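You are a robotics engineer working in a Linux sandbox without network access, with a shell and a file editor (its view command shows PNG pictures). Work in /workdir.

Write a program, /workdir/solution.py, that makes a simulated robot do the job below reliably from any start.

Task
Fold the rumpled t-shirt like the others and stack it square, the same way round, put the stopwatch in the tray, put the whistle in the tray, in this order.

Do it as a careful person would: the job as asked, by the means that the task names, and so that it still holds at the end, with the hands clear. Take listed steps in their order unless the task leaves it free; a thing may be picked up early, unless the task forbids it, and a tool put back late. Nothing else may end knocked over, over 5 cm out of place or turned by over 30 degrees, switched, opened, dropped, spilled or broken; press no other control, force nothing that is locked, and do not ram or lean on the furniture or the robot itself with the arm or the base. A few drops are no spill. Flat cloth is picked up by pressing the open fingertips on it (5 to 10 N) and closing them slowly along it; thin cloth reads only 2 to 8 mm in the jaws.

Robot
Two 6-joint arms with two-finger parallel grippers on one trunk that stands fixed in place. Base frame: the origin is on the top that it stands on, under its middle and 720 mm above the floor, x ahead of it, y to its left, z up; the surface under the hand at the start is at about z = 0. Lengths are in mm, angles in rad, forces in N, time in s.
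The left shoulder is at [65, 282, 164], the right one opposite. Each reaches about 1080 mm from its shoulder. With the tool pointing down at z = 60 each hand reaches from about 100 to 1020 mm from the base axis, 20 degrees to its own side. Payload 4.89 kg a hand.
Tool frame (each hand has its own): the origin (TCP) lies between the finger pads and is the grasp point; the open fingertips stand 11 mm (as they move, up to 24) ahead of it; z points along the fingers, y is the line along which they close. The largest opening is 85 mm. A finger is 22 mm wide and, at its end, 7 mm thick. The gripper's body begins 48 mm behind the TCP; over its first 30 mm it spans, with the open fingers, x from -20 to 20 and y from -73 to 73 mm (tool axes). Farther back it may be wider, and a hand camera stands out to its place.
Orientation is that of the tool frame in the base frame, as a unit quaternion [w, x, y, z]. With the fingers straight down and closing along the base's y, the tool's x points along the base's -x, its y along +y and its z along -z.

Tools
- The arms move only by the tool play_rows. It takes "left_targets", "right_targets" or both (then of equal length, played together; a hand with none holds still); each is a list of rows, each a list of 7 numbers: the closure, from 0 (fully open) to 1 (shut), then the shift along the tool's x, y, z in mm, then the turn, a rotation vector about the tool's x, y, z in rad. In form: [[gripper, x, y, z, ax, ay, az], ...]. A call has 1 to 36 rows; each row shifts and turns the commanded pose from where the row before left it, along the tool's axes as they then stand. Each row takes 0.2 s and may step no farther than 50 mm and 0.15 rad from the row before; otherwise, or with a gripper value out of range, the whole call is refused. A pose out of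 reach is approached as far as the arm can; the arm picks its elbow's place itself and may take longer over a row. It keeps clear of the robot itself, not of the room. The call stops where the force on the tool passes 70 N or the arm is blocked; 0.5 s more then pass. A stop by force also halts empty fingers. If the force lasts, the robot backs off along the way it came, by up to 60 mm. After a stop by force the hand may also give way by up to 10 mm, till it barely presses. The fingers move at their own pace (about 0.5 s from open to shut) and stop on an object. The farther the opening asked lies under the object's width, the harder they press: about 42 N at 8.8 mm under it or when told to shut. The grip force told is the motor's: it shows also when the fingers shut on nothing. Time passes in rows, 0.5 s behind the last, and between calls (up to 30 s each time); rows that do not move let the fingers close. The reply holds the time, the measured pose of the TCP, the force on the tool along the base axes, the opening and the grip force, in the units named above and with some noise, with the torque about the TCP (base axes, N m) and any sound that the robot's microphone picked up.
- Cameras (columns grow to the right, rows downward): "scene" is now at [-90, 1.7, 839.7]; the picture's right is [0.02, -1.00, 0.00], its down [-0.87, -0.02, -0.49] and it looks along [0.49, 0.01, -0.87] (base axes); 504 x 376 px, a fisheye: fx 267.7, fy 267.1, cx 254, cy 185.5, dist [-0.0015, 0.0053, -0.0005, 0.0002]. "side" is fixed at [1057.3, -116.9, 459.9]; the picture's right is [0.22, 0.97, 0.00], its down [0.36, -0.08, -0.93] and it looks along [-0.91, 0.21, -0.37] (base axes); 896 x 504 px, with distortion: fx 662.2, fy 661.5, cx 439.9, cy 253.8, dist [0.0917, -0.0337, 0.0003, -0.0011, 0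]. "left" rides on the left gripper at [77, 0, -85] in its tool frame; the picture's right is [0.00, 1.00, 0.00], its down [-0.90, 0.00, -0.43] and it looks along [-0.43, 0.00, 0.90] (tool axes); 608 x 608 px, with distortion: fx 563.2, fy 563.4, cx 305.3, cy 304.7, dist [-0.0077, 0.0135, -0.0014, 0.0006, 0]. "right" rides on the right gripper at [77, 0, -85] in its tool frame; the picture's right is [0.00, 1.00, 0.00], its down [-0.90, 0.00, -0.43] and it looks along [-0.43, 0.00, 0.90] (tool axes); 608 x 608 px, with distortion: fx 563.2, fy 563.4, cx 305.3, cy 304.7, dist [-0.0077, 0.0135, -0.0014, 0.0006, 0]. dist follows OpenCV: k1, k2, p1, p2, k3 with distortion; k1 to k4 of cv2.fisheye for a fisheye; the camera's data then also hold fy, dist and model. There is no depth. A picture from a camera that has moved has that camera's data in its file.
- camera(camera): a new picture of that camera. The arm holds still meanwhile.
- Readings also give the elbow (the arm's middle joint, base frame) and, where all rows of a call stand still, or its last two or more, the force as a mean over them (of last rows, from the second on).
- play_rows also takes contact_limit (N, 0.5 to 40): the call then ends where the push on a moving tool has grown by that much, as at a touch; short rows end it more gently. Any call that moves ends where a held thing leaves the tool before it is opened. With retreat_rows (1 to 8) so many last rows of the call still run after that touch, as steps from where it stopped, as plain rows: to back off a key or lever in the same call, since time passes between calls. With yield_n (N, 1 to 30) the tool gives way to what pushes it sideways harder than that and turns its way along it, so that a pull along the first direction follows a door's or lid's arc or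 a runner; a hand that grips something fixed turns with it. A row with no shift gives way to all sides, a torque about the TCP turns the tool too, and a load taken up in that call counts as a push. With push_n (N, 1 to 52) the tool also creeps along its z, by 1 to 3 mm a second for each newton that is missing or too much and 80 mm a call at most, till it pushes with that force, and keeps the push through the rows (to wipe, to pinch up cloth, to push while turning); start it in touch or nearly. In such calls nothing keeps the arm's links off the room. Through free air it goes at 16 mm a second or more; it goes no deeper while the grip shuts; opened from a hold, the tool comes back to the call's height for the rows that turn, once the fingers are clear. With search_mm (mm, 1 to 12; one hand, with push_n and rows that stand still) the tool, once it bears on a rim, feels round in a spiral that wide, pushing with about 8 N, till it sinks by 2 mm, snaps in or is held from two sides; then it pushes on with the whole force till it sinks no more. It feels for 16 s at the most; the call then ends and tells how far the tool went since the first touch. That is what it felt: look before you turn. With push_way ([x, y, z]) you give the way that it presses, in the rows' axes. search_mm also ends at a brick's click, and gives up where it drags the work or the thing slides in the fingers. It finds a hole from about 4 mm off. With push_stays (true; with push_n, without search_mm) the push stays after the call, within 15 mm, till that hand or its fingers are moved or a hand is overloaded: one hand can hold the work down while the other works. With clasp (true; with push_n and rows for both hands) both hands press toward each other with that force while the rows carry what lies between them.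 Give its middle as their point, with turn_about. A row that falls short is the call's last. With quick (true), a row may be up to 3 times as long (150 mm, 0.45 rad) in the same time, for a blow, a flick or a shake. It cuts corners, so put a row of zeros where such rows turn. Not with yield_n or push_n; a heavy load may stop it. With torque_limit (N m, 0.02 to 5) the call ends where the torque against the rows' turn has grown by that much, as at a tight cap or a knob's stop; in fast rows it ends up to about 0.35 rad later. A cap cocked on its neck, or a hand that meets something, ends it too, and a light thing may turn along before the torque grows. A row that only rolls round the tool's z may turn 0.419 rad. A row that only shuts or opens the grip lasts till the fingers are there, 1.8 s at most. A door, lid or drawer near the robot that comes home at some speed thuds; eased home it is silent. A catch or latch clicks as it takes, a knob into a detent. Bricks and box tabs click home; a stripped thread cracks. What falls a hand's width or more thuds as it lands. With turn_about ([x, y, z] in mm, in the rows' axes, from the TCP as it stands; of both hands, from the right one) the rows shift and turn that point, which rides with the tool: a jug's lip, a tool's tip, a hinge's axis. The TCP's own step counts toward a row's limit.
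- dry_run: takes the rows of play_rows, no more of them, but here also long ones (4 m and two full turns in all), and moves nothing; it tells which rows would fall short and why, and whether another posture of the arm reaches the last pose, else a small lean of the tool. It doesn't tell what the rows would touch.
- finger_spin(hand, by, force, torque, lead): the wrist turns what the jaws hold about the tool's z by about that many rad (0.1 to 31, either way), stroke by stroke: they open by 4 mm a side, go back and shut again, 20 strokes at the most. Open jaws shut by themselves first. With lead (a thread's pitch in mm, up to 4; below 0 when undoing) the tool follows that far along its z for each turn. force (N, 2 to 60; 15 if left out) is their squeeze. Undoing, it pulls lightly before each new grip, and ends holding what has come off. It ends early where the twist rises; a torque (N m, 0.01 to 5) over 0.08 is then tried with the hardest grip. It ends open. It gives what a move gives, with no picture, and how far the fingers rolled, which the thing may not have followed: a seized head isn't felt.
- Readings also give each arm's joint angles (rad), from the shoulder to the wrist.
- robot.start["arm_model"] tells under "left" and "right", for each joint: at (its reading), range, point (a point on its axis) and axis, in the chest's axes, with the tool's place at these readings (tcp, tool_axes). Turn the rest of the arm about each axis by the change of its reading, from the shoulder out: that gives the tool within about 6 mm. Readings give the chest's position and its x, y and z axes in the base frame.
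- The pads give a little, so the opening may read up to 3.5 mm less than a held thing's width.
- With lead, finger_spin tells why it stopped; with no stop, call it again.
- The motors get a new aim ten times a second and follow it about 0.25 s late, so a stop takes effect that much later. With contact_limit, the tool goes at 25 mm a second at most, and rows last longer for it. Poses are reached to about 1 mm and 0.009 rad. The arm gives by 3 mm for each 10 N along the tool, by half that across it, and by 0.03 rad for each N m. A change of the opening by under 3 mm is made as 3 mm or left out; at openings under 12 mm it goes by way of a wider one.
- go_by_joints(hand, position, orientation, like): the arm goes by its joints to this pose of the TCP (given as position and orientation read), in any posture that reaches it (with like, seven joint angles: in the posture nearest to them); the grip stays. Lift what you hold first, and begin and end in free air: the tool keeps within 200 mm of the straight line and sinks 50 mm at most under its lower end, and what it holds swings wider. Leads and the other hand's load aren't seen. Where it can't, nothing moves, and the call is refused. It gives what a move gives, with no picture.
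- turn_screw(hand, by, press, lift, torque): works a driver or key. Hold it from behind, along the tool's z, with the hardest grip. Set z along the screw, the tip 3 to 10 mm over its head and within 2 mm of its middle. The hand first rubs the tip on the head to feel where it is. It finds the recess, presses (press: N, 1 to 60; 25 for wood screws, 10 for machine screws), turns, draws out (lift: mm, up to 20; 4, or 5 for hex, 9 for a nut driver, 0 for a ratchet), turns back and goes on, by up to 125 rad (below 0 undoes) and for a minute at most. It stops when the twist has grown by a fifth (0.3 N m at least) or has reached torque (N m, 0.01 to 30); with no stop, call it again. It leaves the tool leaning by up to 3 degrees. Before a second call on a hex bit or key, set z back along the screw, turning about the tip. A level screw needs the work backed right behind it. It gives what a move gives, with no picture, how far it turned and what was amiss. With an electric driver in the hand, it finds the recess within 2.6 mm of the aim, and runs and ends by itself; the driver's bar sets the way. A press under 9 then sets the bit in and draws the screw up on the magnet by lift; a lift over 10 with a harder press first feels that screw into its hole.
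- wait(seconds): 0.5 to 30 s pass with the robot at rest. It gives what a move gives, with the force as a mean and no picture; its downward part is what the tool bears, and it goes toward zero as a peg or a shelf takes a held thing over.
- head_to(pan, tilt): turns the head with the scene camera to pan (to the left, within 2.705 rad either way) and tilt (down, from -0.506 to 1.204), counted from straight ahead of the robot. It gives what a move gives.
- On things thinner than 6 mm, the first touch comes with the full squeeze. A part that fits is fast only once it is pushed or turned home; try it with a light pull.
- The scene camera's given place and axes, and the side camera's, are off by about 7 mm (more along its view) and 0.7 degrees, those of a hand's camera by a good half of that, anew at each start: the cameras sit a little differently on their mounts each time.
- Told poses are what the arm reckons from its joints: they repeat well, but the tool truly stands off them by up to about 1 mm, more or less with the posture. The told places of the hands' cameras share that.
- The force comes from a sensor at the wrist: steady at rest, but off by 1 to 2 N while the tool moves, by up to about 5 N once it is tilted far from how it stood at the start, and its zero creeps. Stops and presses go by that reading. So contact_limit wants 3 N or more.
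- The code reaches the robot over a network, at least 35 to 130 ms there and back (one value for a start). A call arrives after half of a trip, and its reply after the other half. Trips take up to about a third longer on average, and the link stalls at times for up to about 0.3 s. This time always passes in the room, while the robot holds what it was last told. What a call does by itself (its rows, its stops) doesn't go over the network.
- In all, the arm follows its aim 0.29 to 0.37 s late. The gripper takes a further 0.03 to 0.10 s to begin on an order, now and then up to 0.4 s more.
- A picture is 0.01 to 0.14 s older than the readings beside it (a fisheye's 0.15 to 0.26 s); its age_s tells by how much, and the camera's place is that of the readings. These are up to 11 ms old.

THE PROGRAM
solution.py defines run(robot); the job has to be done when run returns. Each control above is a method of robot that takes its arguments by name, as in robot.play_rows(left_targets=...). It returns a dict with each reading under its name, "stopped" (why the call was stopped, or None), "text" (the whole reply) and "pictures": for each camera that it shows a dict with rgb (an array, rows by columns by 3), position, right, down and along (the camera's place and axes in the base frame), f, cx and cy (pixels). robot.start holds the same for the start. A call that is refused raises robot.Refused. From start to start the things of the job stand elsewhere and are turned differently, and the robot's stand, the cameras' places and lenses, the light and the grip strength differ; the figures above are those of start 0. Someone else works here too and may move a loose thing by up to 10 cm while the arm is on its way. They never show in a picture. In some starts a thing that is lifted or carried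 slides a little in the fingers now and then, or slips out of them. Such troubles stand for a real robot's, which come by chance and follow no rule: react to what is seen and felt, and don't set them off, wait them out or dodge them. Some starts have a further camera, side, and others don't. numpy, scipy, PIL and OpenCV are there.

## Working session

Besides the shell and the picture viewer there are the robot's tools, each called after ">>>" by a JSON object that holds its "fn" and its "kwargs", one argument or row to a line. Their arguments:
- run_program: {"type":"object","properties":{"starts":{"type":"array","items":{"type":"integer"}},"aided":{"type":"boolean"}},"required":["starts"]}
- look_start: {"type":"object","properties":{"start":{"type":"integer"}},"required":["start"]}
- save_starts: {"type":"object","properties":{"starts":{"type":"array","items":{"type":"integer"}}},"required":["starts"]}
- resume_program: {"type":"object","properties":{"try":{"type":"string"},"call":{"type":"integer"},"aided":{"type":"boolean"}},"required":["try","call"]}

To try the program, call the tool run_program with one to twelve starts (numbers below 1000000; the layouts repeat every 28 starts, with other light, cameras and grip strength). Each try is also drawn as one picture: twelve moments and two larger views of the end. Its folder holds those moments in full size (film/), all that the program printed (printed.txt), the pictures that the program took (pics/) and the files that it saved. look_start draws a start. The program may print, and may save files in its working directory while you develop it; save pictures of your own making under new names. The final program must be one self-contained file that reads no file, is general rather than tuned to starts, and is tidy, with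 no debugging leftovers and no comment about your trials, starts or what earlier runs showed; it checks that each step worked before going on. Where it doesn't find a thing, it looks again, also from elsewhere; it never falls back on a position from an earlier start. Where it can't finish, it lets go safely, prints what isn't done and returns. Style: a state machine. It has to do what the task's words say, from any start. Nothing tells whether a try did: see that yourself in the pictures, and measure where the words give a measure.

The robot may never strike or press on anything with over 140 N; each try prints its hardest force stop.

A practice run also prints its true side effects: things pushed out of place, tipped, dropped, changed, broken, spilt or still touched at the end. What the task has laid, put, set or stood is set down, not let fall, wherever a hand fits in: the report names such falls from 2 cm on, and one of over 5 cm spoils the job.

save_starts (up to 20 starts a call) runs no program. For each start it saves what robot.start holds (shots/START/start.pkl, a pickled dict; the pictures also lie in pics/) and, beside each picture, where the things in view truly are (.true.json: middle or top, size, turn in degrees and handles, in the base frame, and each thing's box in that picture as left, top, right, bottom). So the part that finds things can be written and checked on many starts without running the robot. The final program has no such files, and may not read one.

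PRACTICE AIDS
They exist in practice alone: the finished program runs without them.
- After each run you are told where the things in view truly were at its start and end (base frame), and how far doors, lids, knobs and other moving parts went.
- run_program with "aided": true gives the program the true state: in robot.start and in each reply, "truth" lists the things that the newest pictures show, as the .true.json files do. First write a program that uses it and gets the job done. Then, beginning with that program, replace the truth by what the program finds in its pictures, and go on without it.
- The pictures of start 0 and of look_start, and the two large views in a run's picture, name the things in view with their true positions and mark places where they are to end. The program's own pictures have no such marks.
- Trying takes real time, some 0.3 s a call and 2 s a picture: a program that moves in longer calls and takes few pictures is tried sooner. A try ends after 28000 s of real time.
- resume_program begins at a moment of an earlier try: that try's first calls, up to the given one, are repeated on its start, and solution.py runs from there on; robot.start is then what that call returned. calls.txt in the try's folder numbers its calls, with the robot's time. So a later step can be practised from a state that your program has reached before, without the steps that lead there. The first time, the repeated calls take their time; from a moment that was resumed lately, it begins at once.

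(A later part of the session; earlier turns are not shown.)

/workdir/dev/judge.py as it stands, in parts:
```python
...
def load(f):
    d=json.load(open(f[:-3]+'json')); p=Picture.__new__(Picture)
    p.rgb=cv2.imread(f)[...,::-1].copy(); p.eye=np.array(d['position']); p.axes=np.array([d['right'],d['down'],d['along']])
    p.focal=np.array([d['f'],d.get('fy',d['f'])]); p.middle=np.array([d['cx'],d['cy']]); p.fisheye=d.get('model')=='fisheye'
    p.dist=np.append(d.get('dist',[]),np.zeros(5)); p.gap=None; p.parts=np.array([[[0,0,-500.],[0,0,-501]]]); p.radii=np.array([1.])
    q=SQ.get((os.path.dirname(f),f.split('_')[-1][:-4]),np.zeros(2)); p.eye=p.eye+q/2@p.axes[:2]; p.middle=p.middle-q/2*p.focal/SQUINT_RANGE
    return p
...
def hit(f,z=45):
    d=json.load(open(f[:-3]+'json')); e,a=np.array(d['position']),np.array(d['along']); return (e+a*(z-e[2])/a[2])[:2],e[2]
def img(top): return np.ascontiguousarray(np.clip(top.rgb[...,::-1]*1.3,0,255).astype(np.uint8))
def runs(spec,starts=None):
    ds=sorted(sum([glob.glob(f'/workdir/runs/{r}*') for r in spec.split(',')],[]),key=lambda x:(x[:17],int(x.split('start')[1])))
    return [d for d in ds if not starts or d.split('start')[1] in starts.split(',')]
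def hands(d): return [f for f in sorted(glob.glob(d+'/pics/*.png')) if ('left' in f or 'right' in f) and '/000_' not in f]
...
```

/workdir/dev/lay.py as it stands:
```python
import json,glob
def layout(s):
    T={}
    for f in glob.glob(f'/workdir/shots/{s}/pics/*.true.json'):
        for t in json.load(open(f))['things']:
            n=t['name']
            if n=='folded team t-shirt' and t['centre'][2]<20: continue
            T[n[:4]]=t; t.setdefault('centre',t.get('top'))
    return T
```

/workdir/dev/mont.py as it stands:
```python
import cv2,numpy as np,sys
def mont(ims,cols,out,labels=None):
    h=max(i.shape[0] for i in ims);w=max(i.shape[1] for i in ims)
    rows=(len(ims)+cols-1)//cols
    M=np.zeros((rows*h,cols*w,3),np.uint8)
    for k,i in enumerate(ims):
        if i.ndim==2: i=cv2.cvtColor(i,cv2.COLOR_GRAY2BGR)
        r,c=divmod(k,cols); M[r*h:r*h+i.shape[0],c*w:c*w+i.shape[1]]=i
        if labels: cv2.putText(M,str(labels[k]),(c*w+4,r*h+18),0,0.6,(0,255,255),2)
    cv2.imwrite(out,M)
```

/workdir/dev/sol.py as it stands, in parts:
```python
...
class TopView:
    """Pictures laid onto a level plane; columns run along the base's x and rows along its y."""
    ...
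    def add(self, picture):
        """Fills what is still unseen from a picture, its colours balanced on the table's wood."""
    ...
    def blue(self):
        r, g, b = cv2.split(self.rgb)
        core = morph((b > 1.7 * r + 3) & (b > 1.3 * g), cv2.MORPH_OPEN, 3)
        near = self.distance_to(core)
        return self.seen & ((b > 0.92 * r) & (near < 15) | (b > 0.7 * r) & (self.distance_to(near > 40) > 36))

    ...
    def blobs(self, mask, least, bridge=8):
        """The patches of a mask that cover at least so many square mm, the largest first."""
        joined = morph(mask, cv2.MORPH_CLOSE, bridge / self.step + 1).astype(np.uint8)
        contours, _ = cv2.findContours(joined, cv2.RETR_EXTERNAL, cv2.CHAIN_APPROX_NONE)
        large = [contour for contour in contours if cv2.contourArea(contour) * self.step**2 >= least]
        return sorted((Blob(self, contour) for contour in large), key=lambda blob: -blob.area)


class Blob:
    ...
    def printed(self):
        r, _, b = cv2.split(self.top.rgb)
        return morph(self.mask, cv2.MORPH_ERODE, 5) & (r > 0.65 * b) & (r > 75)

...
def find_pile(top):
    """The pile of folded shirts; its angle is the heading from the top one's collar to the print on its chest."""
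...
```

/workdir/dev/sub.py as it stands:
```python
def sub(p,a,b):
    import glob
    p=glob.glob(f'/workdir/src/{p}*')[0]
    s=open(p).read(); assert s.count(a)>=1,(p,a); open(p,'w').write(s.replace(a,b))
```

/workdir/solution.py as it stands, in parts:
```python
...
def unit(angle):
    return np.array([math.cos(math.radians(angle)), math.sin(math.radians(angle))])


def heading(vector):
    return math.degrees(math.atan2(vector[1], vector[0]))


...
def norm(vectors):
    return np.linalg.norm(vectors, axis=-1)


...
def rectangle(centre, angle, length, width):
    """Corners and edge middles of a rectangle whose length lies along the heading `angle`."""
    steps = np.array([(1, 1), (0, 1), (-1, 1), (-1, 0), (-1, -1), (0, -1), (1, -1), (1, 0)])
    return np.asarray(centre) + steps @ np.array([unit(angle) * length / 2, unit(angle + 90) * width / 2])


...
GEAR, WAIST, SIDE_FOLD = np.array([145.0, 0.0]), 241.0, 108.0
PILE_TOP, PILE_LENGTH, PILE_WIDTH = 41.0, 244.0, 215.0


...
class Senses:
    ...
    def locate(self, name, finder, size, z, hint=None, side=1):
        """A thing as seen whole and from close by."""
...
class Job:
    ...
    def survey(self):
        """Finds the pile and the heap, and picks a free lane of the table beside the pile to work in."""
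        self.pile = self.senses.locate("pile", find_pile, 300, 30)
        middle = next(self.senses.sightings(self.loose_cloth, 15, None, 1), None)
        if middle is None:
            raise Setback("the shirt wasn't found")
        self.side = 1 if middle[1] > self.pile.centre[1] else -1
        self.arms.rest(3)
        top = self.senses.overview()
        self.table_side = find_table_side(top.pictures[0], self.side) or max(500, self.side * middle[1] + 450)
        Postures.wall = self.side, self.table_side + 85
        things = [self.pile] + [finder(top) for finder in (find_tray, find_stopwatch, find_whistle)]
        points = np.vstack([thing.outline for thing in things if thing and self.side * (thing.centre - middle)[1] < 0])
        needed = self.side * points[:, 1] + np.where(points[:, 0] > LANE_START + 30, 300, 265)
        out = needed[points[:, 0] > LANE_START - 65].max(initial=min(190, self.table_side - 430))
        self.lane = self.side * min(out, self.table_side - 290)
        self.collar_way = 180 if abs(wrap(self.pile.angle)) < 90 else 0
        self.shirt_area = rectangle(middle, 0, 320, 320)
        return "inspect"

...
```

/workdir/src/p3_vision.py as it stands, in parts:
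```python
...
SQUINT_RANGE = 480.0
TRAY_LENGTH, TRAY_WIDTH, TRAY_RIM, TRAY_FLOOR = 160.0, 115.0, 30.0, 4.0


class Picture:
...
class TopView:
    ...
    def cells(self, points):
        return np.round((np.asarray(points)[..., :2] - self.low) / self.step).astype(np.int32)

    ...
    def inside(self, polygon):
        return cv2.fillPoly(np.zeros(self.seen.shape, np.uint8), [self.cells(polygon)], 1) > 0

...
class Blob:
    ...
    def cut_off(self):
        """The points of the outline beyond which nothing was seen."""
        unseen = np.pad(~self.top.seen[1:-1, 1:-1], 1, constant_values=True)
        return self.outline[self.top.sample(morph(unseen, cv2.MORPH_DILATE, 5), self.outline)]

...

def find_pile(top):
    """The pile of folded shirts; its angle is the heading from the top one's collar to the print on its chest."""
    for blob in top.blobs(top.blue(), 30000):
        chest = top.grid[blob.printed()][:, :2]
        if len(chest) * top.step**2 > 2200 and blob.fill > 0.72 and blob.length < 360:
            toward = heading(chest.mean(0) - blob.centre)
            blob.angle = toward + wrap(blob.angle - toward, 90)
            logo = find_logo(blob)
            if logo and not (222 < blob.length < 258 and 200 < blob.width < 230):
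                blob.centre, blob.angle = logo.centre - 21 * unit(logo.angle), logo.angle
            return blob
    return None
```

View /workdir/v/a.png

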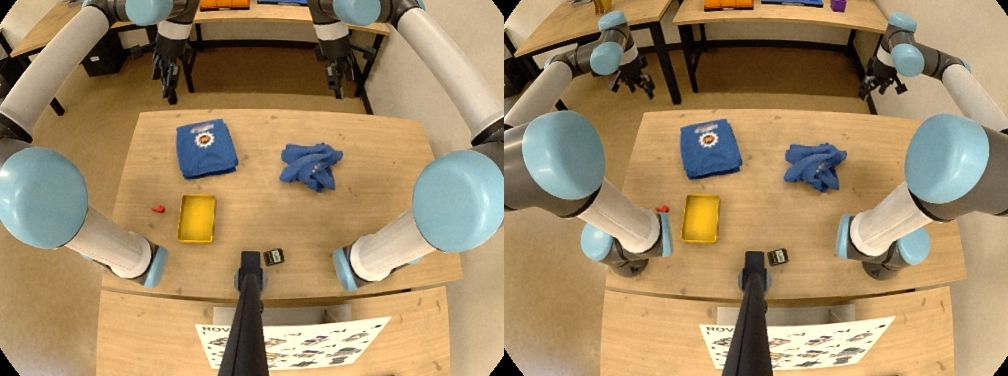

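```bash
cd /workdir && python3 - <<'E'
import sys; sys.path.insert(0,'dev')
from judge import *
ims=[]
for d in runs('045,049,050'):
    f=[f for f in sorted(glob.glob(d+'/pics/*scene.png')) if '/000_' not in f][1]
    top=TopView((-70,-800),(690,800),3.0,15).add(load(f)); p=find_pile(top)
    out=[[(tuple(b.centre.astype(int).tolist()),round(b.fill,2),int(b.printed().sum()*9)) for b in top.blobs(top.blue(),28000,br)] for br in (8,24)]
    if p is None:
        print(d[-13:],*out)
        im=img(top); m=top.blue(); im2=im.copy(); im2[m]=(255,0,255); ims+= [cv2.resize(x[200:400,100:],None,fx=2,fy=2,interpolation=0) for x in (im,im2)]
    else: print(d[-13:],'ok',*out)
mont(ims,4,'v/a.png')
E
```

```text
045_start1000 ok [((500, 247), np.float64(0.87), 6102), ((378, -109), np.float64(0.72), 648)] [((500, 247), np.float64(0.88), 6192), ((378, -109), np.float64(0.72), 702)]
045_start1001 ok [((510, 72), np.float64(0.87), 6660), ((420, -198), np.float64(0.72), 522)] [((477, -64), np.float64(0.54), 7380)]
045_start1002 ok [((529, 167), np.float64(0.84), 6714), ((466, -206), np.float64(0.72), 729)] [((529, 167), np.float64(0.85), 6849), ((466, -206), np.float64(0.72), 738)]
045_start1003 [((512, 39), np.float64(0.81), 1827), ((397, -242), np.float64(0.71), 639)] [((437, -77), np.float64(0.48), 2961)]
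045_start1004 ok [((479, 104), np.float64(0.87), 6309), ((376, -304), np.float64(0.72), 369)] [((479, 104), np.float64(0.87), 6444), ((376, -304), np.float64(0.72), 396)]
045_start1005 [((534, 169), np.float64(0.79), 1809), ((347, -301), np.float64(0.71), 144)] [((534, 169), np.float64(0.79), 1935), ((347, -301), np.float64(0.71), 144)]
045_start1006 [((537, 191), np.float64(0.78), 2133), ((341, -234), np.float64(0.72), 495)] [((542, 192), np.float64(0.76), 2925), ((341, -234), np.float64(0.72), 504)]
045_start1007 ok [((502, 161), np.float64(0.86), 5877), ((409, -305), np.float64(0.72), 450)] [((502, 161), np.float64(0.87), 5949), ((409, -305), np.float64(0.72), 468)]
045_start1008 [((518, 164), np.float64(0.8), 1647), ((413, -333), np.float64(0.71), 252)] [((518, 164), np.float64(0.8), 1836), ((413, -333), np.float64(0.71), 261)]
045_start1009 ok [((501, 166), np.float64(0.88), 6813), ((361, -230), np.float64(0.72), 414)] [((501, 166), np.float64(0.88), 6831), ((361, -230), np.float64(0.72), 441)]
045_start1010 ok [((66, -195), np.float64(0.92), 8208), ((197, 187), np.float64(0.73), 108)] [((66, -195), np.float64(0.92), 8217), ((197, 187), np.float64(0.73), 117)]
045_start1011 ok [((525, 268), np.float64(0.89), 6750), ((365, -151), np.float64(0.71), 405)] [((525, 268), np.float64(0.89), 6750), ((365, -151), np.float64(0.72), 459)]
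049_start1012 [((491, 186), np.float64(0.79), 1539), ((420, -204), np.float64(0.71), 936)] [((491, 186), np.float64(0.79), 1782), ((420, -204), np.float64(0.71), 963)]
049_start1013 ok [((523, 117), np.float64(0.86), 5733), ((365, -283), np.float64(0.71), 135)] [((523, 117), np.float64(0.86), 5859), ((365, -283), np.float64(0.71), 207)]
049_start1014 ok [((482, 129), np.float64(0.87), 6426), ((369, -260), np.float64(0.72), 207)] [((482, 129), np.float64(0.87), 6444), ((369, -260), np.float64(0.72), 279)]
049_start1015 ok [((506, 400), np.float64(0.89), 8199), ((406, 23), np.float64(0.71), 693)] [((506, 400), np.float64(0.89), 8289), ((406, 23), np.float64(0.72), 747)]
049_start1016 ok [((529, 272), np.float64(0.87), 6615), ((445, -154), np.float64(0.72), 522)] [((529, 272), np.float64(0.87), 6696), ((445, -154), np.float64(0.72), 549)]
049_start1017 [((516, 105), np.float64(0.8), 1809), ((336, -301), np.float64(0.71), 297)] [((516, 105), np.float64(0.8), 2052), ((336, -301), np.float64(0.71), 297)]
049_start1018 ok [((520, 136), np.float64(0.88), 6894), ((432, -227), np.float64(0.73), 648)] [((520, 136), np.float64(0.88), 6930), ((432, -227), np.float64(0.73), 657)]
049_start1019 ok [((494, 145), np.float64(0.91), 7245), ((378, -286), np.float64(0.72), 135)] [((494, 145), np.float64(0.91), 7362), ((378, -286), np.float64(0.72), 189)]
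049_start1020 ok [((512, 127), np.float64(0.88), 6795), ((369, -305), np.float64(0.72), 279)] [((512, 127), np.float64(0.88), 6894), ((369, -305), np.float64(0.72), 279)]
049_start1021 ok [((504, 116), np.float64(0.88), 6813), ((450, -219), np.float64(0.71), 432)] [((504, 116), np.float64(0.89), 6948), ((450, -219), np.float64(0.71), 468)]
049_start1022 ok [((471, 181), np.float64(0.87), 6255), ((393, -114), np.float64(0.72), 666)] [((471, 181), np.float64(0.87), 6363), ((393, -114), np.float64(0.72), 675)]
049_start1024 ok [((85, -202), np.float64(0.81), 7587), ((276, 221), np.float64(0.74), 189)] [((85, -202), np.float64(0.82), 7605), ((276, 221), np.float64(0.74), 180)]
050_start1023 [((533, 118), np.float64(0.79), 1836), ((378, -241), np.float64(0.72), 594)] [((533, 118), np.float64(0.8), 2115), ((378, -241), np.float64(0.72), 612)]
050_start1025 ok [((491, 80), np.float64(0.88), 6705), ((438, -287), np.float64(0.72), 684)] [((491, 80), np.float64(0.88), 6795), ((438, -287), np.float64(0.72), 693)]
050_start1026 [((518, 209), np.float64(0.8), 1944), ((410, -217), np.float64(0.71), 531)] [((518, 209), np.float64(0.81), 2151), ((410, -217), np.float64(0.71), 549)]
050_start1027 ok [((497, 244), np.float64(0.88), 5922), ((287, -200), np.float64(0.71), 36)] [((497, 244), np.float64(0.88), 6057), ((287, -200), np.float64(0.71), 135)]
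050_start1028 [((518, 267), np.float64(0.75), 594), ((393, -89), np.float64(0.69), 729)] [((518, 267), np.float64(0.75), 648), ((393, -89), np.float64(0.7), 747)]
050_start1029 ok [((510, 70), np.float64(0.87), 6948), ((420, -196), np.float64(0.73), 747)] [((476, -65), np.float64(0.55), 8127)]
050_start1030 ok [((537, 187), np.float64(0.83), 5724), ((477, -189), np.float64(0.72), 756)] [((542, 186), np.float64(0.8), 6498), ((477, -189), np.float64(0.72), 792)]
050_start1031 ok [((509, 49), np.float64(0.88), 6480), ((405, -228), np.float64(0.71), 657)] [((440, -68), np.float64(0.5), 7560)]
050_start1032 ok [((487, 91), np.float64(0.88), 6615), ((382, -319), np.float64(0.72), 441)] [((487, 91), np.float64(0.88), 6714), ((382, -319), np.float64(0.72), 468)]
050_start1033 ok [((537, 163), np.float64(0.87), 6786), ((354, -305), np.float64(0.72), 180)] [((537, 163), np.float64(0.87), 6921), ((354, -305), np.float64(0.72), 216)]
050_start1034 ok [((509, 174), np.float64(0.88), 6939), ((324, -243), np.float64(0.71), 333)] [((509, 174), np.float64(0.88), 6993), ((324, -243), np.float64(0.71), 360)]
050_start1038 ok [((51, -189), np.float64(0.86), 8073), ((184, 186), np.float64(0.73), 36)] [((51, -189), np.float64(0.88), 9450), ((184, 186), np.float64(0.73), 153)]
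```

View /workdir/v/a.png

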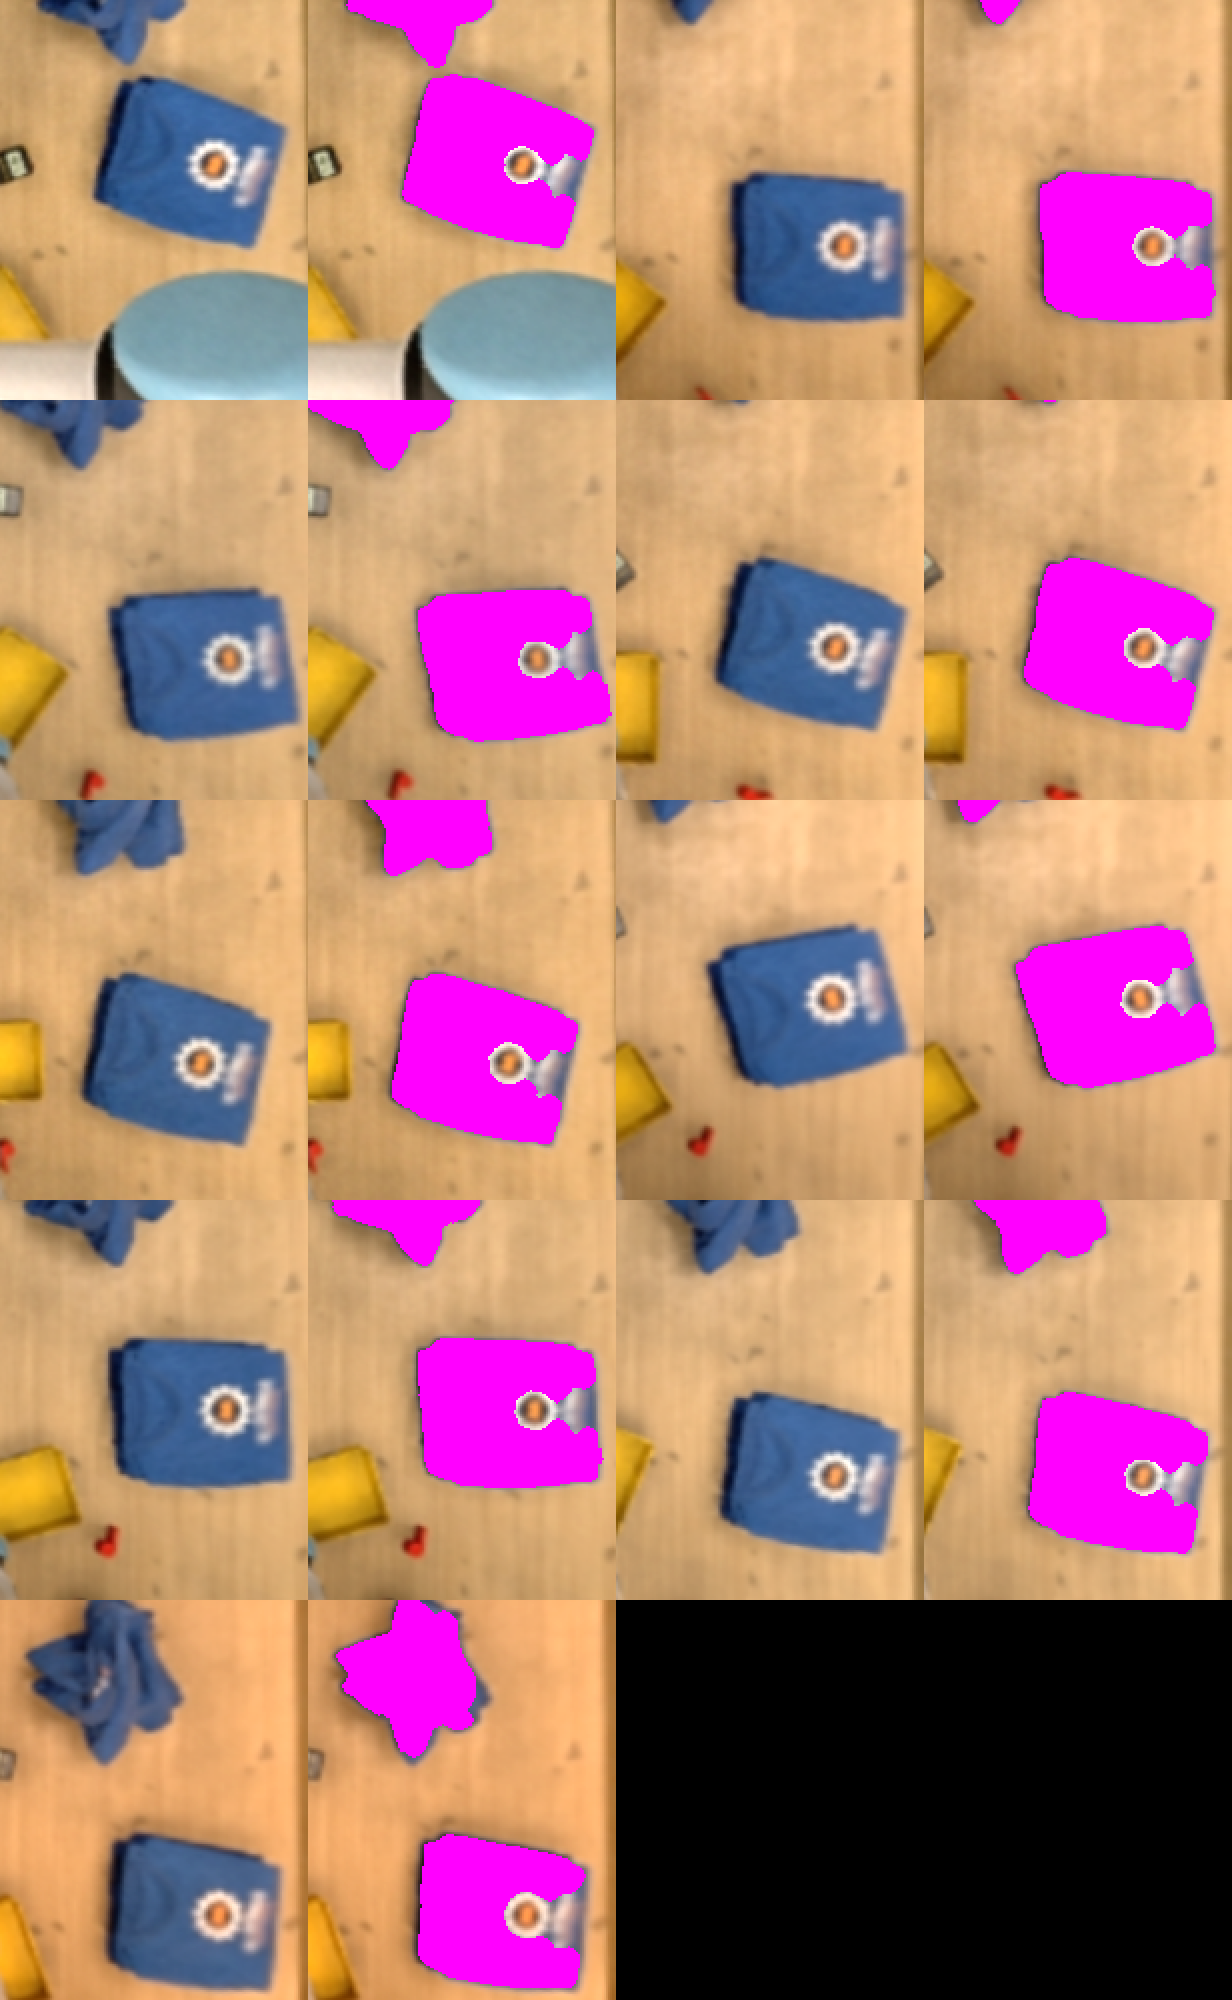

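```bash
cd /workdir && sed -n '/^def find_pile/,$p' src/p3_vision.py && PYTHONPATH=dev:$PYTHONPATH python3 - <<'E'
from ed import *
sub('p3','''def find_pile(top):
    """The pile of folded shirts; its angle is the heading from the top one's collar to the print on its chest."""
    for blob in top.blobs(top.blue(), 30000):
''','''def find_pile(top, within=True):
    """The pile of folded shirts; its angle is the heading from the top one's collar to the print on its chest."""
    for blob in top.blobs(top.blue() & within, 30000):
''')
sub('p3','''                blob.centre, blob.angle = logo.centre - 21 * unit(logo.angle), logo.angle
            return blob
    return None
''','''                blob.centre, blob.angle = pile_middle(logo), logo.angle
            return blob
    return None


def find_crowded_pile(top):
    """The pile, also where the heap touches it."""
    logos = filter(None, map(find_logo, top.blobs(top.blue(), 30000)))
    regions = (top.inside(rectangle(pile_middle(logo), logo.angle, PILE_LENGTH, PILE_WIDTH)) for logo in logos)
    return find_pile(top) or find_pile(top, next(regions, False))

''')
sub('p3','''def find_pile(top, within=True):''','''def pile_middle(logo):
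    return logo.centre - 21 * unit(logo.angle)


def find_pile(top, within=True):''')
sub('p4','''PILE_TOP, PILE_LENGTH, PILE_WIDTH = 41.0, 244.0, 215.0
''','')
sub('p3','''TRAY_LENGTH, TRAY_WIDTH, TRAY_RIM, TRAY_FLOOR = 160.0, 115.0, 30.0, 4.0
''','''TRAY_LENGTH, TRAY_WIDTH, TRAY_RIM, TRAY_FLOOR = 160.0, 115.0, 30.0, 4.0
PILE_LENGTH, PILE_WIDTH, PILE_TOP = 244.0, 215.0, 41.0
''')
sub('p6','''self.senses.locate("pile", find_pile, 300, 30)''','''self.senses.locate("pile", find_crowded_pile, 300, 30)''')
import glob
for f in sorted(glob.glob('src/p[0-5]*.py')):
    s=open(f).read()
    print(f,repr(s[:6]),repr(s[-6:]))
E
python3 dev/build.py final; grep -n -B3 '^# -----' solution.py | cut -c1-70
python3 - <<'E'
import sys; sys.path.insert(0,'dev')
from judge import *
for d in runs('050','1031,1029,1025'):
    H=hands(d)[4:]; c=hit(H[0])[0]
    scene=[f for f in sorted(glob.glob(d+'/pics/*scene.png')) if '/000_' not in f][0]
    for name,top in (('scene',TopView((-70,-800),(690,800),3.0,15).add(load(scene))),('hand',TopView(c-450,c+450,2.0,30).add(load(H[0]))),('two',TopView(c-450,c+450,2.0,30).add(load(H[0])).add(load(H[1])))):
        p=find_pile(top); others=[b for b in top.blobs(top.blue(),100) if norm(b.centre-p.centre)>60]
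        if not others: continue
        col=np.median(top.rgb[p.mask],0)
        cv2.line(top.rgb,tuple(top.cells(p.centre+95*unit(heading(others[0].centre-p.centre))).tolist()),tuple(top.cells(others[0].centre).tolist()),col.tolist(),int(70/top.step))
        a,b=find_pile(top),find_crowded_pile(top)
        print(d[-4:],name,p.centre.round(),round(p.angle),'| plain',a and a.centre.round(),'| crowded',b and (b.centre.round(),round(b.angle),len(b.cut_off())))
E
```

```text
def find_pile(top):
    """The pile of folded shirts; its angle is the heading from the top one's collar to the print on its chest."""
    for blob in top.blobs(top.blue(), 30000):
        chest = top.grid[blob.printed()][:, :2]
        if len(chest) * top.step**2 > 2200 and blob.fill > 0.72 and blob.length < 360:
            toward = heading(chest.mean(0) - blob.centre)
            blob.angle = toward + wrap(blob.angle - toward, 90)
            logo = find_logo(blob)
            if logo and not (222 < blob.length < 258 and 200 < blob.width < 230):
                blob.centre, blob.angle = logo.centre - 21 * unit(logo.angle), logo.angle
            return blob
    return None
src/p0_head.py '"""Fol' 'ec()\n\n'
src/p1_kin.py '\n# ---' 'est]\n\n'
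src/p2_arms.py '\n# ---' 'end]\n\n'
src/p3_vision.py '\n# ---' 'se))\n\n'
src/p4_shirt.py '\n# ---' ' < 25\n'
src/p5_skills.py '\n# ---' '0))])\n'
1757 lines
60-    return Rotation.from_matrix(a.T @ b).as_rotvec()
61-
62-
63:# ---------------------------------------------------------------- 
--
298-    return (postures.places[best], Rotation.from_matrix(frames[bes
299-
300-
301:# ----------------------------------------------------------------
--
489-    return aims + [end]
490-
491-
492:# ----------------------------------------------------------------
--
814-    return find_pile(top) or find_pile(top, next(regions, False))
815-
816-
817:# ----------------------------------------------------------------
--
995-    smooth = blob.creases() < 0.08 and below_collar.sum() * top.st
996-    return sized and square and smooth and overhang < 24 and off <
997-
998:# ----------------------------------------------------------------
--
1221-        self.arms.move(*opening, off, up)
1222-
1223-
1224:# ---------------------------------------------------------------
--
1333-        cost += 500 * (np.abs(np.diff(way.joints[:len(poses), 5])
1334-        yield move._replace(cost=cost, poses=poses, idle=aims[np.
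1335-
1336:# ---------------------------------------------------------------
1025 scene [508.  77.] 9 | plain None | crowded (array([504.,  76.]), 9, 0)
1025 hand [489.  82.] 8 | plain None | crowded (array([489.,  76.]), 7, 0)
1025 two [489.  82.] 8 | plain None | crowded (array([489.,  76.]), 7, 0)
1029 scene [524.  71.] 10 | plain None | crowded (array([521.,  71.]), 10, 0)
1029 hand [503.  68.] 9 | plain None | crowded (array([501.,  61.]), 7, 0)
1029 two [503.  68.] 9 | plain None | crowded (array([504.,  62.]), 8, 0)
1031 scene [510.  50.] 17 | plain None | crowded (array([523.,  50.]), 20, 0)
1031 hand [498.  55.] 20 | plain None | crowded (array([500.,  50.]), 20, 0)
1031 two [498.  55.] 20 | plain None | crowded (array([497.,  48.]), 18, 0)
```

```bash
cd /workdir && echo >> src/p4_shirt.py && echo >> src/p5_skills.py && python3 dev/build.py final && awk 'length>120' solution.py | wc -l && grep -n -i -E 'DEV|truth|pickle|open\(|note\(|start [0-9]|layout|trial|earlier run|TODO' solution.py; python3 - <<'E'
import ast,re,collections
s=open('solution.py').read(); t=ast.parse(s)
names=collections.Counter(re.findall(r'[A-Za-z_]\w*',s))
defs=[n.name for n in ast.walk(t) if isinstance(n,(ast.FunctionDef,ast.ClassDef))]+[n.id for n in ast.walk(t) if isinstance(n,ast.Name) and isinstance(n.ctx,ast.Store)]+[n.attr for n in ast.walk(t) if isinstance(n,ast.Attribute) and isinstance(n.ctx,ast.Store)]
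print('used once:',sorted({d for d in defs if names[d]<2}))
for f in ast.walk(t):
    if isinstance(f,ast.FunctionDef):
        st={n.id for n in ast.walk(f) if isinstance(n,ast.Name) and isinstance(n.ctx,ast.Store)}|{a.arg for a in f.args.args}
        ld={n.id for n in ast.walk(f) if isinstance(n,ast.Name) and isinstance(n.ctx,ast.Load)}
        if st-ld-{'_','self'}: print(f.name,st-ld-{'_','self'})
E
timeout 500 python3 dev/fake.py 0 2>&1 | tail -4; python3 dev/build.py final; cp solution.py solution_051.bak
```

```text
1759 lines
0
956:    def lies_open(self, leeway):
1526:        if shirt.lies_open(leeway=np.clip(self.entered["spread"] - 1, 0, 2)) and turned < 115:
used once: []
1759 lines
```

>>> {"fn": "run_program", "kwargs": {
  "starts": [1035,1036,1037,1039,1052,1066,50003,77777,123456,250001,608211,999983]
}}

```text
start 1035: the program ran to its end; ended at 256 s after 118 calls; force stops 0; side effects: none; picture: runs/051_start1035/film.png
truly, at the start (base frame, mm): rumpled team t-shirt middle [392.0, -307.0, 26.0], its own corners (two of the hem, then the upper outer ends) [[437.0, -268.0, 6.0], [427.0, -321.0, 2.0], [372.0, -278.0, 1.0], [438.0, -445.0, 7.0]], the middle of its top edge [366.0, -356.0, 2.0], 21% lying open; stopwatch middle [230.0, 423.0, 10.0], turned -67.0 degrees; match tray top [224.0, 269.0, 4.0], turned 94.0 degrees; whistle middle [404.0, 403.0, 9.0], turned -63.0 degrees; folded team t-shirt middle [501.0, 165.0, 31.0], turned 104.0 degrees; folded team t-shirt middle [490.0, 152.0, 10.0], turned 101.0 degrees
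truly, at the end (base frame, mm): rumpled team t-shirt middle [504.0, 172.0, 53.0], its own corners (two of the hem, then the upper outer ends) [[398.0, 131.0, 43.0], [381.0, 197.0, 43.0], [496.0, 172.0, 63.0], [460.0, 208.0, 42.0]], the middle of its top edge [390.0, 141.0, 51.0], 28% lying open; stopwatch middle [222.0, 298.0, 14.0], turned -177.0 degrees; match tray top [224.0, 269.0, 4.0], turned 94.0 degrees; whistle middle [235.0, 226.0, 13.0], turned -2.0 degrees; folded team t-shirt middle [501.0, 165.0, 31.0], turned 104.0 degrees; folded team t-shirt middle [490.0, 152.0, 10.0], turned 101.0 degrees; tray middle [224.0, 269.0, 15.0], turned 94.0 degrees

start 1036: the program ran to its end; ended at 270 s after 115 calls; force stops 0; side effects: none; picture: runs/051_start1036/film.png
truly, at the start (base frame, mm): rumpled team t-shirt middle [376.0, -319.0, 26.0], its own corners (two of the hem, then the upper outer ends) [[434.0, -306.0, 6.0], [400.0, -348.0, 2.0], [372.0, -285.0, 1.0], [353.0, -464.0, 7.0]], the middle of its top edge [330.0, -350.0, 2.0], 21% lying open; stopwatch middle [206.0, 53.0, 10.0], turned 140.0 degrees; match tray top [214.0, 258.0, 4.0], turned -90.0 degrees; whistle middle [421.0, 385.0, 9.0], turned -13.0 degrees; folded team t-shirt middle [493.0, 163.0, 31.0], turned 107.0 degrees; folded team t-shirt middle [484.0, 150.0, 10.0], turned 104.0 degrees; tray middle [214.0, 258.0, 15.0], turned -90.0 degrees
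truly, at the end (base frame, mm): rumpled team t-shirt middle [507.0, 164.0, 54.0], its own corners (two of the hem, then the upper outer ends) [[410.0, 141.0, 47.0], [396.0, 168.0, 43.0], [490.0, 131.0, 62.0], [476.0, 190.0, 42.0]], the middle of its top edge [386.0, 126.0, 47.0], 28% lying open; stopwatch middle [215.0, 230.0, 14.0], turned 179.0 degrees; match tray top [214.0, 258.0, 4.0], turned -90.0 degrees; whistle middle [220.0, 294.0, 13.0], turned -48.0 degrees; folded team t-shirt middle [493.0, 163.0, 31.0], turned 107.0 degrees; folded team t-shirt middle [484.0, 150.0, 10.0], turned 104.0 degrees; tray middle [214.0, 258.0, 15.0], turned -90.0 degrees

start 1037: the program ran to its end; ended at 261 s after 114 calls; force stops 0; side effects: none; picture: runs/051_start1037/film.png
truly, at the start (base frame, mm): rumpled team t-shirt middle [348.0, -226.0, 26.0], its own corners (two of the hem, then the upper outer ends) [[407.0, -215.0, 6.0], [371.0, -255.0, 2.0], [345.0, -191.0, 1.0], [319.0, -369.0, 7.0]], the middle of its top edge [301.0, -255.0, 2.0], 20% lying open; stopwatch middle [106.0, -36.0, 10.0], turned -33.0 degrees; match tray top [220.0, 288.0, 4.0], turned 127.0 degrees; whistle middle [433.0, 413.0, 9.0], turned 94.0 degrees; folded team t-shirt middle [493.0, 157.0, 31.0], turned 91.0 degrees; folded team t-shirt middle [484.0, 152.0, 10.0], turned 89.0 degrees; tray middle [220.0, 288.0, 15.0], turned 127.0 degrees
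truly, at the end (base frame, mm): rumpled team t-shirt middle [500.0, 158.0, 52.0], its own corners (two of the hem, then the upper outer ends) [[382.0, 118.0, 43.0], [385.0, 182.0, 43.0], [481.0, 123.0, 42.0], [477.0, 168.0, 59.0]], the middle of its top edge [378.0, 154.0, 46.0], 29% lying open; stopwatch middle [202.0, 309.0, 14.0], turned -143.0 degrees; match tray top [220.0, 288.0, 4.0], turned 127.0 degrees; whistle middle [242.0, 258.0, 13.0], turned -170.0 degrees; folded team t-shirt middle [493.0, 157.0, 31.0], turned 91.0 degrees; folded team t-shirt middle [484.0, 152.0, 10.0], turned 89.0 degrees; tray middle [220.0, 288.0, 15.0], turned 127.0 degrees

start 1039: the program ran to its end; ended at 245 s after 111 calls; force stops 0; side effects: none; picture: runs/051_start1039/film.png
truly, at the start (base frame, mm): rumpled team t-shirt middle [352.0, -156.0, 26.0], its own corners (two of the hem, then the upper outer ends) [[405.0, -128.0, 6.0], [382.0, -177.0, 2.0], [339.0, -123.0, 1.0], [365.0, -301.0, 7.0]], the middle of its top edge [315.0, -197.0, 2.0], 21% lying open; stopwatch middle [95.0, 98.0, 10.0], turned 172.0 degrees; match tray top [246.0, 340.0, 4.0], turned 88.0 degrees; whistle middle [397.0, 486.0, 9.0], turned -125.0 degrees; folded team t-shirt middle [526.0, 261.0, 31.0], turned 93.0 degrees; folded team t-shirt middle [517.0, 256.0, 10.0], turned 90.0 degrees
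truly, at the end (base frame, mm): rumpled team t-shirt middle [532.0, 261.0, 52.0], its own corners (two of the hem, then the upper outer ends) [[423.0, 226.0, 43.0], [411.0, 277.0, 43.0], [503.0, 223.0, 42.0], [514.0, 297.0, 51.0]], the middle of its top edge [409.0, 255.0, 55.0], 29% lying open; stopwatch middle [248.0, 379.0, 14.0], turned -2.0 degrees; match tray top [246.0, 340.0, 4.0], turned 88.0 degrees; whistle middle [246.0, 310.0, 13.0], turned 172.0 degrees; folded team t-shirt middle [526.0, 261.0, 31.0], turned 93.0 degrees; folded team t-shirt middle [517.0, 256.0, 10.0], turned 90.0 degrees; tray middle [246.0, 340.0, 15.0], turned 88.0 degrees

start 1052: the program ran to its end; ended at 280 s after 118 calls; force stops 0; side effects: none; picture: runs/051_start1052/film.png
truly, at the start (base frame, mm): rumpled team t-shirt middle [279.0, 211.0, 26.0], its own corners (two of the hem, then the upper outer ends) [[221.0, 196.0, 6.0], [255.0, 239.0, 2.0], [284.0, 176.0, 1.0], [300.0, 355.0, 7.0]], the middle of its top edge [325.0, 242.0, 2.0], 20% lying open; stopwatch middle [384.0, -50.0, 10.0], turned 116.0 degrees; match tray top [369.0, -330.0, 4.0], turned 172.0 degrees; whistle middle [419.0, -178.0, 9.0], turned -115.0 degrees; leaflet middle [777.0, 100.0, 133.0], turned 90.0 degrees; tray middle [369.0, -330.0, 15.0], turned 172.0 degrees
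truly, at the end (base frame, mm): rumpled team t-shirt middle [66.0, -203.0, 52.0], its own corners (two of the hem, then the upper outer ends) [[176.0, -158.0, 47.0], [166.0, -224.0, 43.0], [89.0, -171.0, 42.0], [94.0, -228.0, 59.0]], the middle of its top edge [191.0, -192.0, 44.0], 29% lying open; stopwatch middle [397.0, -333.0, 14.0], turned 82.0 degrees; match tray top [369.0, -330.0, 4.0], turned 172.0 degrees; whistle middle [327.0, -335.0, 13.0], turned -78.0 degrees; leaflet middle [777.0, 100.0, 133.0], turned 90.0 degrees; tray middle [369.0, -330.0, 15.0], turned 172.0 degrees

start 1066: the program ran to its end; ended at 295 s after 133 calls; force stops 0; side effects: none; picture: runs/051_start1066/film.png
truly, at the start (base frame, mm): rumpled team t-shirt middle [207.0, 187.0, 26.0], its own corners (two of the hem, then the upper outer ends) [[160.0, 150.0, 6.0], [173.0, 202.0, 2.0], [225.0, 157.0, 1.0], [166.0, 327.0, 7.0]], the middle of its top edge [235.0, 234.0, 2.0], 20% lying open; stopwatch middle [253.0, -133.0, 10.0], turned -4.0 degrees; match tray top [304.0, -290.0, 4.0], turned -92.0 degrees; whistle middle [301.0, -439.0, 9.0], turned -87.0 degrees; leaflet middle [727.0, 50.0, 133.0], turned 90.0 degrees
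truly, at the end (base frame, mm): rumpled team t-shirt middle [55.0, -191.0, 52.0], its own corners (two of the hem, then the upper outer ends) [[174.0, -153.0, 43.0], [166.0, -217.0, 43.0], [80.0, -160.0, 42.0], [74.0, -204.0, 50.0]], the middle of its top edge [177.0, -188.0, 47.0], 28% lying open; stopwatch middle [306.0, -259.0, 14.0], turned -2.0 degrees; match tray top [304.0, -290.0, 4.0], turned -92.0 degrees; whistle middle [312.0, -337.0, 13.0], turned -26.0 degrees; leaflet middle [727.0, 50.0, 133.0], turned 90.0 degrees
Setback in set_down: stopped in row 6 (right hand): the held thing left the tool; the commanded pose is now the measured one

start 50003: the program ran to its end; ended at 296 s after 130 calls; force stops 0; side effects: none; picture: runs/051_start50003/film.png
truly, at the start (base frame, mm): rumpled team t-shirt middle [384.0, -223.0, 26.0], its own corners (two of the hem, then the upper outer ends) [[444.0, -215.0, 6.0], [406.0, -254.0, 2.0], [384.0, -188.0, 1.0], [348.0, -365.0, 7.0]], the middle of its top edge [336.0, -250.0, 2.0], 20% lying open; stopwatch middle [239.0, 52.0, 10.0], turned -110.0 degrees; match tray top [214.0, 295.0, 4.0], turned -121.0 degrees; whistle middle [417.0, 308.0, 9.0], turned 25.0 degrees; folded team t-shirt middle [497.0, 53.0, 31.0], turned 109.0 degrees; folded team t-shirt middle [488.0, 41.0, 10.0], turned 107.0 degrees; tray middle [214.0, 295.0, 15.0], turned -121.0 degrees
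truly, at the end (base frame, mm): rumpled team t-shirt middle [500.0, 61.0, 53.0], its own corners (two of the hem, then the upper outer ends) [[396.0, 3.0, 43.0], [383.0, 61.0, 43.0], [486.0, 44.0, 55.0], [475.0, 91.0, 42.0]], the middle of its top edge [385.0, 11.0, 56.0], 28% lying open; stopwatch middle [231.0, 320.0, 14.0], turned -31.0 degrees; match tray top [214.0, 295.0, 4.0], turned -121.0 degrees; whistle middle [201.0, 256.0, 13.0], turned -37.0 degrees; folded team t-shirt middle [497.0, 53.0, 31.0], turned 109.0 degrees; folded team t-shirt middle [488.0, 41.0, 10.0], turned 107.0 degrees; tray middle [214.0, 295.0, 15.0], turned -121.0 degrees
Setback in pick_up: the whistle isn't well in the hand

start 77777: the program ran to its end; ended at 263 s after 116 calls; force stops 0; side effects: none; picture: runs/051_start77777/film.png
truly, at the start (base frame, mm): rumpled team t-shirt middle [399.0, -196.0, 26.0], its own corners (two of the hem, then the upper outer ends) [[453.0, -171.0, 6.0], [429.0, -219.0, 2.0], [388.0, -163.0, 1.0], [407.0, -342.0, 7.0]], the middle of its top edge [361.0, -236.0, 2.0], 20% lying open; stopwatch middle [119.0, 62.0, 10.0], turned 70.0 degrees; match tray top [208.0, 227.0, 4.0], turned 4.0 degrees; whistle middle [339.0, 378.0, 9.0], turned -169.0 degrees; folded team t-shirt middle [499.0, 71.0, 31.0], turned 99.0 degrees; folded team t-shirt middle [488.0, 59.0, 10.0], turned 96.0 degrees; tray middle [208.0, 227.0, 15.0], turned 4.0 degrees
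truly, at the end (base frame, mm): rumpled team t-shirt middle [503.0, 72.0, 54.0], its own corners (two of the hem, then the upper outer ends) [[391.0, 27.0, 43.0], [389.0, 75.0, 44.0], [490.0, 50.0, 58.0], [475.0, 105.0, 42.0]], the middle of its top edge [385.0, 46.0, 53.0], 28% lying open; stopwatch middle [237.0, 231.0, 14.0], turned 94.0 degrees; match tray top [208.0, 227.0, 4.0], turned 4.0 degrees; whistle middle [169.0, 220.0, 13.0], turned 88.0 degrees; folded team t-shirt middle [499.0, 71.0, 31.0], turned 99.0 degrees; folded team t-shirt middle [488.0, 59.0, 10.0], turned 96.0 degrees; tray middle [208.0, 227.0, 15.0], turned 4.0 degrees

start 123456: the program ran to its end; ended at 283 s after 128 calls; force stops 0; side effects: none; picture: runs/051_start123456/film.png
truly, at the start (base frame, mm): rumpled team t-shirt middle [399.0, -212.0, 26.0], its own corners (two of the hem, then the upper outer ends) [[441.0, -169.0, 6.0], [435.0, -222.0, 2.0], [377.0, -185.0, 1.0], [458.0, -345.0, 7.0]], the middle of its top edge [378.0, -263.0, 2.0], 20% lying open; stopwatch middle [76.0, -72.0, 10.0], turned -165.0 degrees; match tray top [197.0, 176.0, 4.0], turned -1.0 degrees; whistle middle [231.0, 317.0, 9.0], turned 79.0 degrees; folded team t-shirt middle [475.0, 177.0, 31.0], turned 106.0 degrees; folded team t-shirt middle [465.0, 164.0, 10.0], turned 104.0 degrees
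truly, at the end (base frame, mm): rumpled team t-shirt middle [485.0, 180.0, 53.0], its own corners (two of the hem, then the upper outer ends) [[384.0, 126.0, 43.0], [372.0, 163.0, 43.0], [489.0, 143.0, 42.0], [442.0, 206.0, 51.0]], the middle of its top edge [366.0, 154.0, 52.0], 28% lying open; stopwatch middle [232.0, 174.0, 14.0], turned -91.0 degrees; match tray top [197.0, 176.0, 4.0], turned -1.0 degrees; whistle middle [169.0, 174.0, 13.0], turned 83.0 degrees; folded team t-shirt middle [475.0, 177.0, 31.0], turned 106.0 degrees; folded team t-shirt middle [465.0, 164.0, 10.0], turned 104.0 degrees; tray middle [197.0, 176.0, 15.0], turned -1.0 degrees
Setback in pick_up: the whistle isn't well in the hand

start 250001: the program ran to its end; ended at 257 s after 118 calls; force stops 0; side effects: none; picture: runs/051_start250001/film.png
truly, at the start (base frame, mm): rumpled team t-shirt middle [432.0, -275.0, 26.0], its own corners (two of the hem, then the upper outer ends) [[492.0, -272.0, 6.0], [451.0, -307.0, 2.0], [435.0, -240.0, 1.0], [383.0, -412.0, 7.0]], the middle of its top edge [381.0, -297.0, 2.0], 20% lying open; stopwatch middle [245.0, -32.0, 10.0], turned -50.0 degrees; match tray top [211.0, 249.0, 4.0], turned -159.0 degrees; whistle middle [385.0, 266.0, 9.0], turned -175.0 degrees; folded team t-shirt middle [488.0, 81.0, 31.0], turned 98.0 degrees; folded team t-shirt middle [477.0, 70.0, 10.0], turned 95.0 degrees
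truly, at the end (base frame, mm): rumpled team t-shirt middle [496.0, 88.0, 52.0], its own corners (two of the hem, then the upper outer ends) [[389.0, 65.0, 43.0], [360.0, 125.0, 41.0], [498.0, 65.0, 51.0], [466.0, 121.0, 42.0]], the middle of its top edge [380.0, 63.0, 51.0], 29% lying open; stopwatch middle [239.0, 260.0, 14.0], turned 111.0 degrees; match tray top [211.0, 249.0, 4.0], turned -159.0 degrees; whistle middle [171.0, 235.0, 13.0], turned 108.0 degrees; folded team t-shirt middle [488.0, 81.0, 31.0], turned 98.0 degrees; folded team t-shirt middle [477.0, 70.0, 10.0], turned 95.0 degrees; tray middle [211.0, 249.0, 15.0], turned -159.0 degrees

start 608211: the program ran to its end; ended at 288 s after 118 calls; force stops 0; side effects: none; picture: runs/051_start608211/film.png
truly, at the start (base frame, mm): rumpled team t-shirt middle [384.0, -223.0, 26.0], its own corners (two of the hem, then the upper outer ends) [[444.0, -215.0, 6.0], [406.0, -253.0, 2.0], [384.0, -188.0, 1.0], [348.0, -365.0, 7.0]], the middle of its top edge [336.0, -250.0, 2.0], 20% lying open; stopwatch middle [239.0, 52.0, 10.0], turned -110.0 degrees; match tray top [214.0, 295.0, 4.0], turned -121.0 degrees; whistle middle [417.0, 308.0, 9.0], turned 25.0 degrees; folded team t-shirt middle [497.0, 53.0, 31.0], turned 109.0 degrees; folded team t-shirt middle [488.0, 41.0, 10.0], turned 107.0 degrees
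truly, at the end (base frame, mm): rumpled team t-shirt middle [505.0, 61.0, 51.0], its own corners (two of the hem, then the upper outer ends) [[407.0, -12.0, 43.0], [391.0, 63.0, 45.0], [495.0, 18.0, 51.0], [465.0, 95.0, 42.0]], the middle of its top edge [395.0, 15.0, 48.0], 29% lying open; stopwatch middle [230.0, 318.0, 14.0], turned -31.0 degrees; match tray top [214.0, 295.0, 4.0], turned -121.0 degrees; whistle middle [204.0, 258.0, 13.0], turned 125.0 degrees; folded team t-shirt middle [497.0, 53.0, 31.0], turned 109.0 degrees; folded team t-shirt middle [488.0, 41.0, 10.0], turned 107.0 degrees; tray middle [214.0, 295.0, 15.0], turned -121.0 degrees

start 999983: the program ran to its end; ended at 255 s after 113 calls; force stops 0; side effects: none; picture: runs/051_start999983/film.png
truly, at the start (base frame, mm): rumpled team t-shirt middle [290.0, -205.0, 26.0], its own corners (two of the hem, then the upper outer ends) [[331.0, -163.0, 6.0], [325.0, -216.0, 2.0], [268.0, -178.0, 1.0], [347.0, -340.0, 7.0]], the middle of its top edge [267.0, -256.0, 2.0], 20% lying open; stopwatch middle [300.0, 15.0, 10.0], turned -154.0 degrees; match tray top [246.0, 290.0, 4.0], turned 88.0 degrees; whistle middle [298.0, 425.0, 9.0], turned -4.0 degrees; folded team t-shirt middle [518.0, 241.0, 31.0], turned 89.0 degrees; folded team t-shirt middle [509.0, 239.0, 10.0], turned 87.0 degrees
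truly, at the end (base frame, mm): rumpled team t-shirt middle [530.0, 242.0, 52.0], its own corners (two of the hem, then the upper outer ends) [[411.0, 202.0, 43.0], [426.0, 257.0, 43.0], [506.0, 206.0, 42.0], [512.0, 264.0, 61.0]], the middle of its top edge [404.0, 241.0, 46.0], 28% lying open; stopwatch middle [242.0, 259.0, 14.0], turned 178.0 degrees; match tray top [246.0, 290.0, 4.0], turned 88.0 degrees; whistle middle [255.0, 324.0, 13.0], turned -54.0 degrees; folded team t-shirt middle [518.0, 241.0, 31.0], turned 89.0 degrees; folded team t-shirt middle [509.0, 239.0, 10.0], turned 87.0 degrees; tray middle [246.0, 290.0, 15.0], turned 88.0 degrees
```

```bash
cd /workdir && cp -r src src_051 && python3 dev/judge.py 051 | cut -c1-170
```

```text
1035 L 27 min [-130. -101.] max [123. 112.] size [252. 213.] logo (array([21., -5.]), -4) fill 0.92 crease 0.007 |  | t 256.2
1036 L 0 min [-129. -109.] max [131. 110.] size [260. 219.] logo (array([19., -8.]), 0) fill 0.91 crease 0.004 |  | t 270.2
1037 L 1 min [-128. -109.] max [123. 110.] size [251. 219.] logo (array([14.,  2.]), -2) fill 0.92 crease 0.002 |  | t 261.1
1039 L 3 min [-129. -108.] max [122. 107.] size [251. 215.] logo (array([11.,  1.]), 0) fill 0.92 crease 0.003 |  | t 244.6
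1052 L 16 min [-121. -110.] max [136. 117.] size [257. 228.] logo (array([18., -5.]), 5) fill 0.8 crease 0.02 |  | t 279.8
1066 L 2 min [-128. -113.] max [127. 119.] size [255. 232.] logo (array([14., -1.]), 9) fill 0.85 crease 0.017 | Setback in set_down: stopped in row 6 (right hand): the h
50003 L 23 min [-132. -101.] max [125. 111.] size [257. 213.] logo (array([15., -2.]), -3) fill 0.93 crease 0.004 | Setback in pick_up: the whistle isn't well in the hand
77777 L 21 min [-128. -106.] max [121. 105.] size [249. 211.] logo (array([15., -3.]), -2) fill 0.93 crease 0.007 |  | t 263.1
123456 L 4 min [-128. -107.] max [130. 107.] size [257. 215.] logo (array([20.,  4.]), -1) fill 0.92 crease 0.004 | Setback in pick_up: the whistle isn't well in the hand
250001 L 17 min [-127. -100.] max [124. 112.] size [251. 213.] logo (array([20., -8.]), -3) fill 0.95 crease 0.005 |  | t 256.9
608211 L 23 min [-122. -106.] max [125. 109.] size [247. 216.] logo (array([20., -2.]), 2) fill 0.94 crease 0.008 |  | t 288.1
999983 L 19 min [-129. -107.] max [127. 108.] size [256. 215.] logo (array([14.,  1.]), -1) fill 0.92 crease 0.003 |  | t 255.2
```

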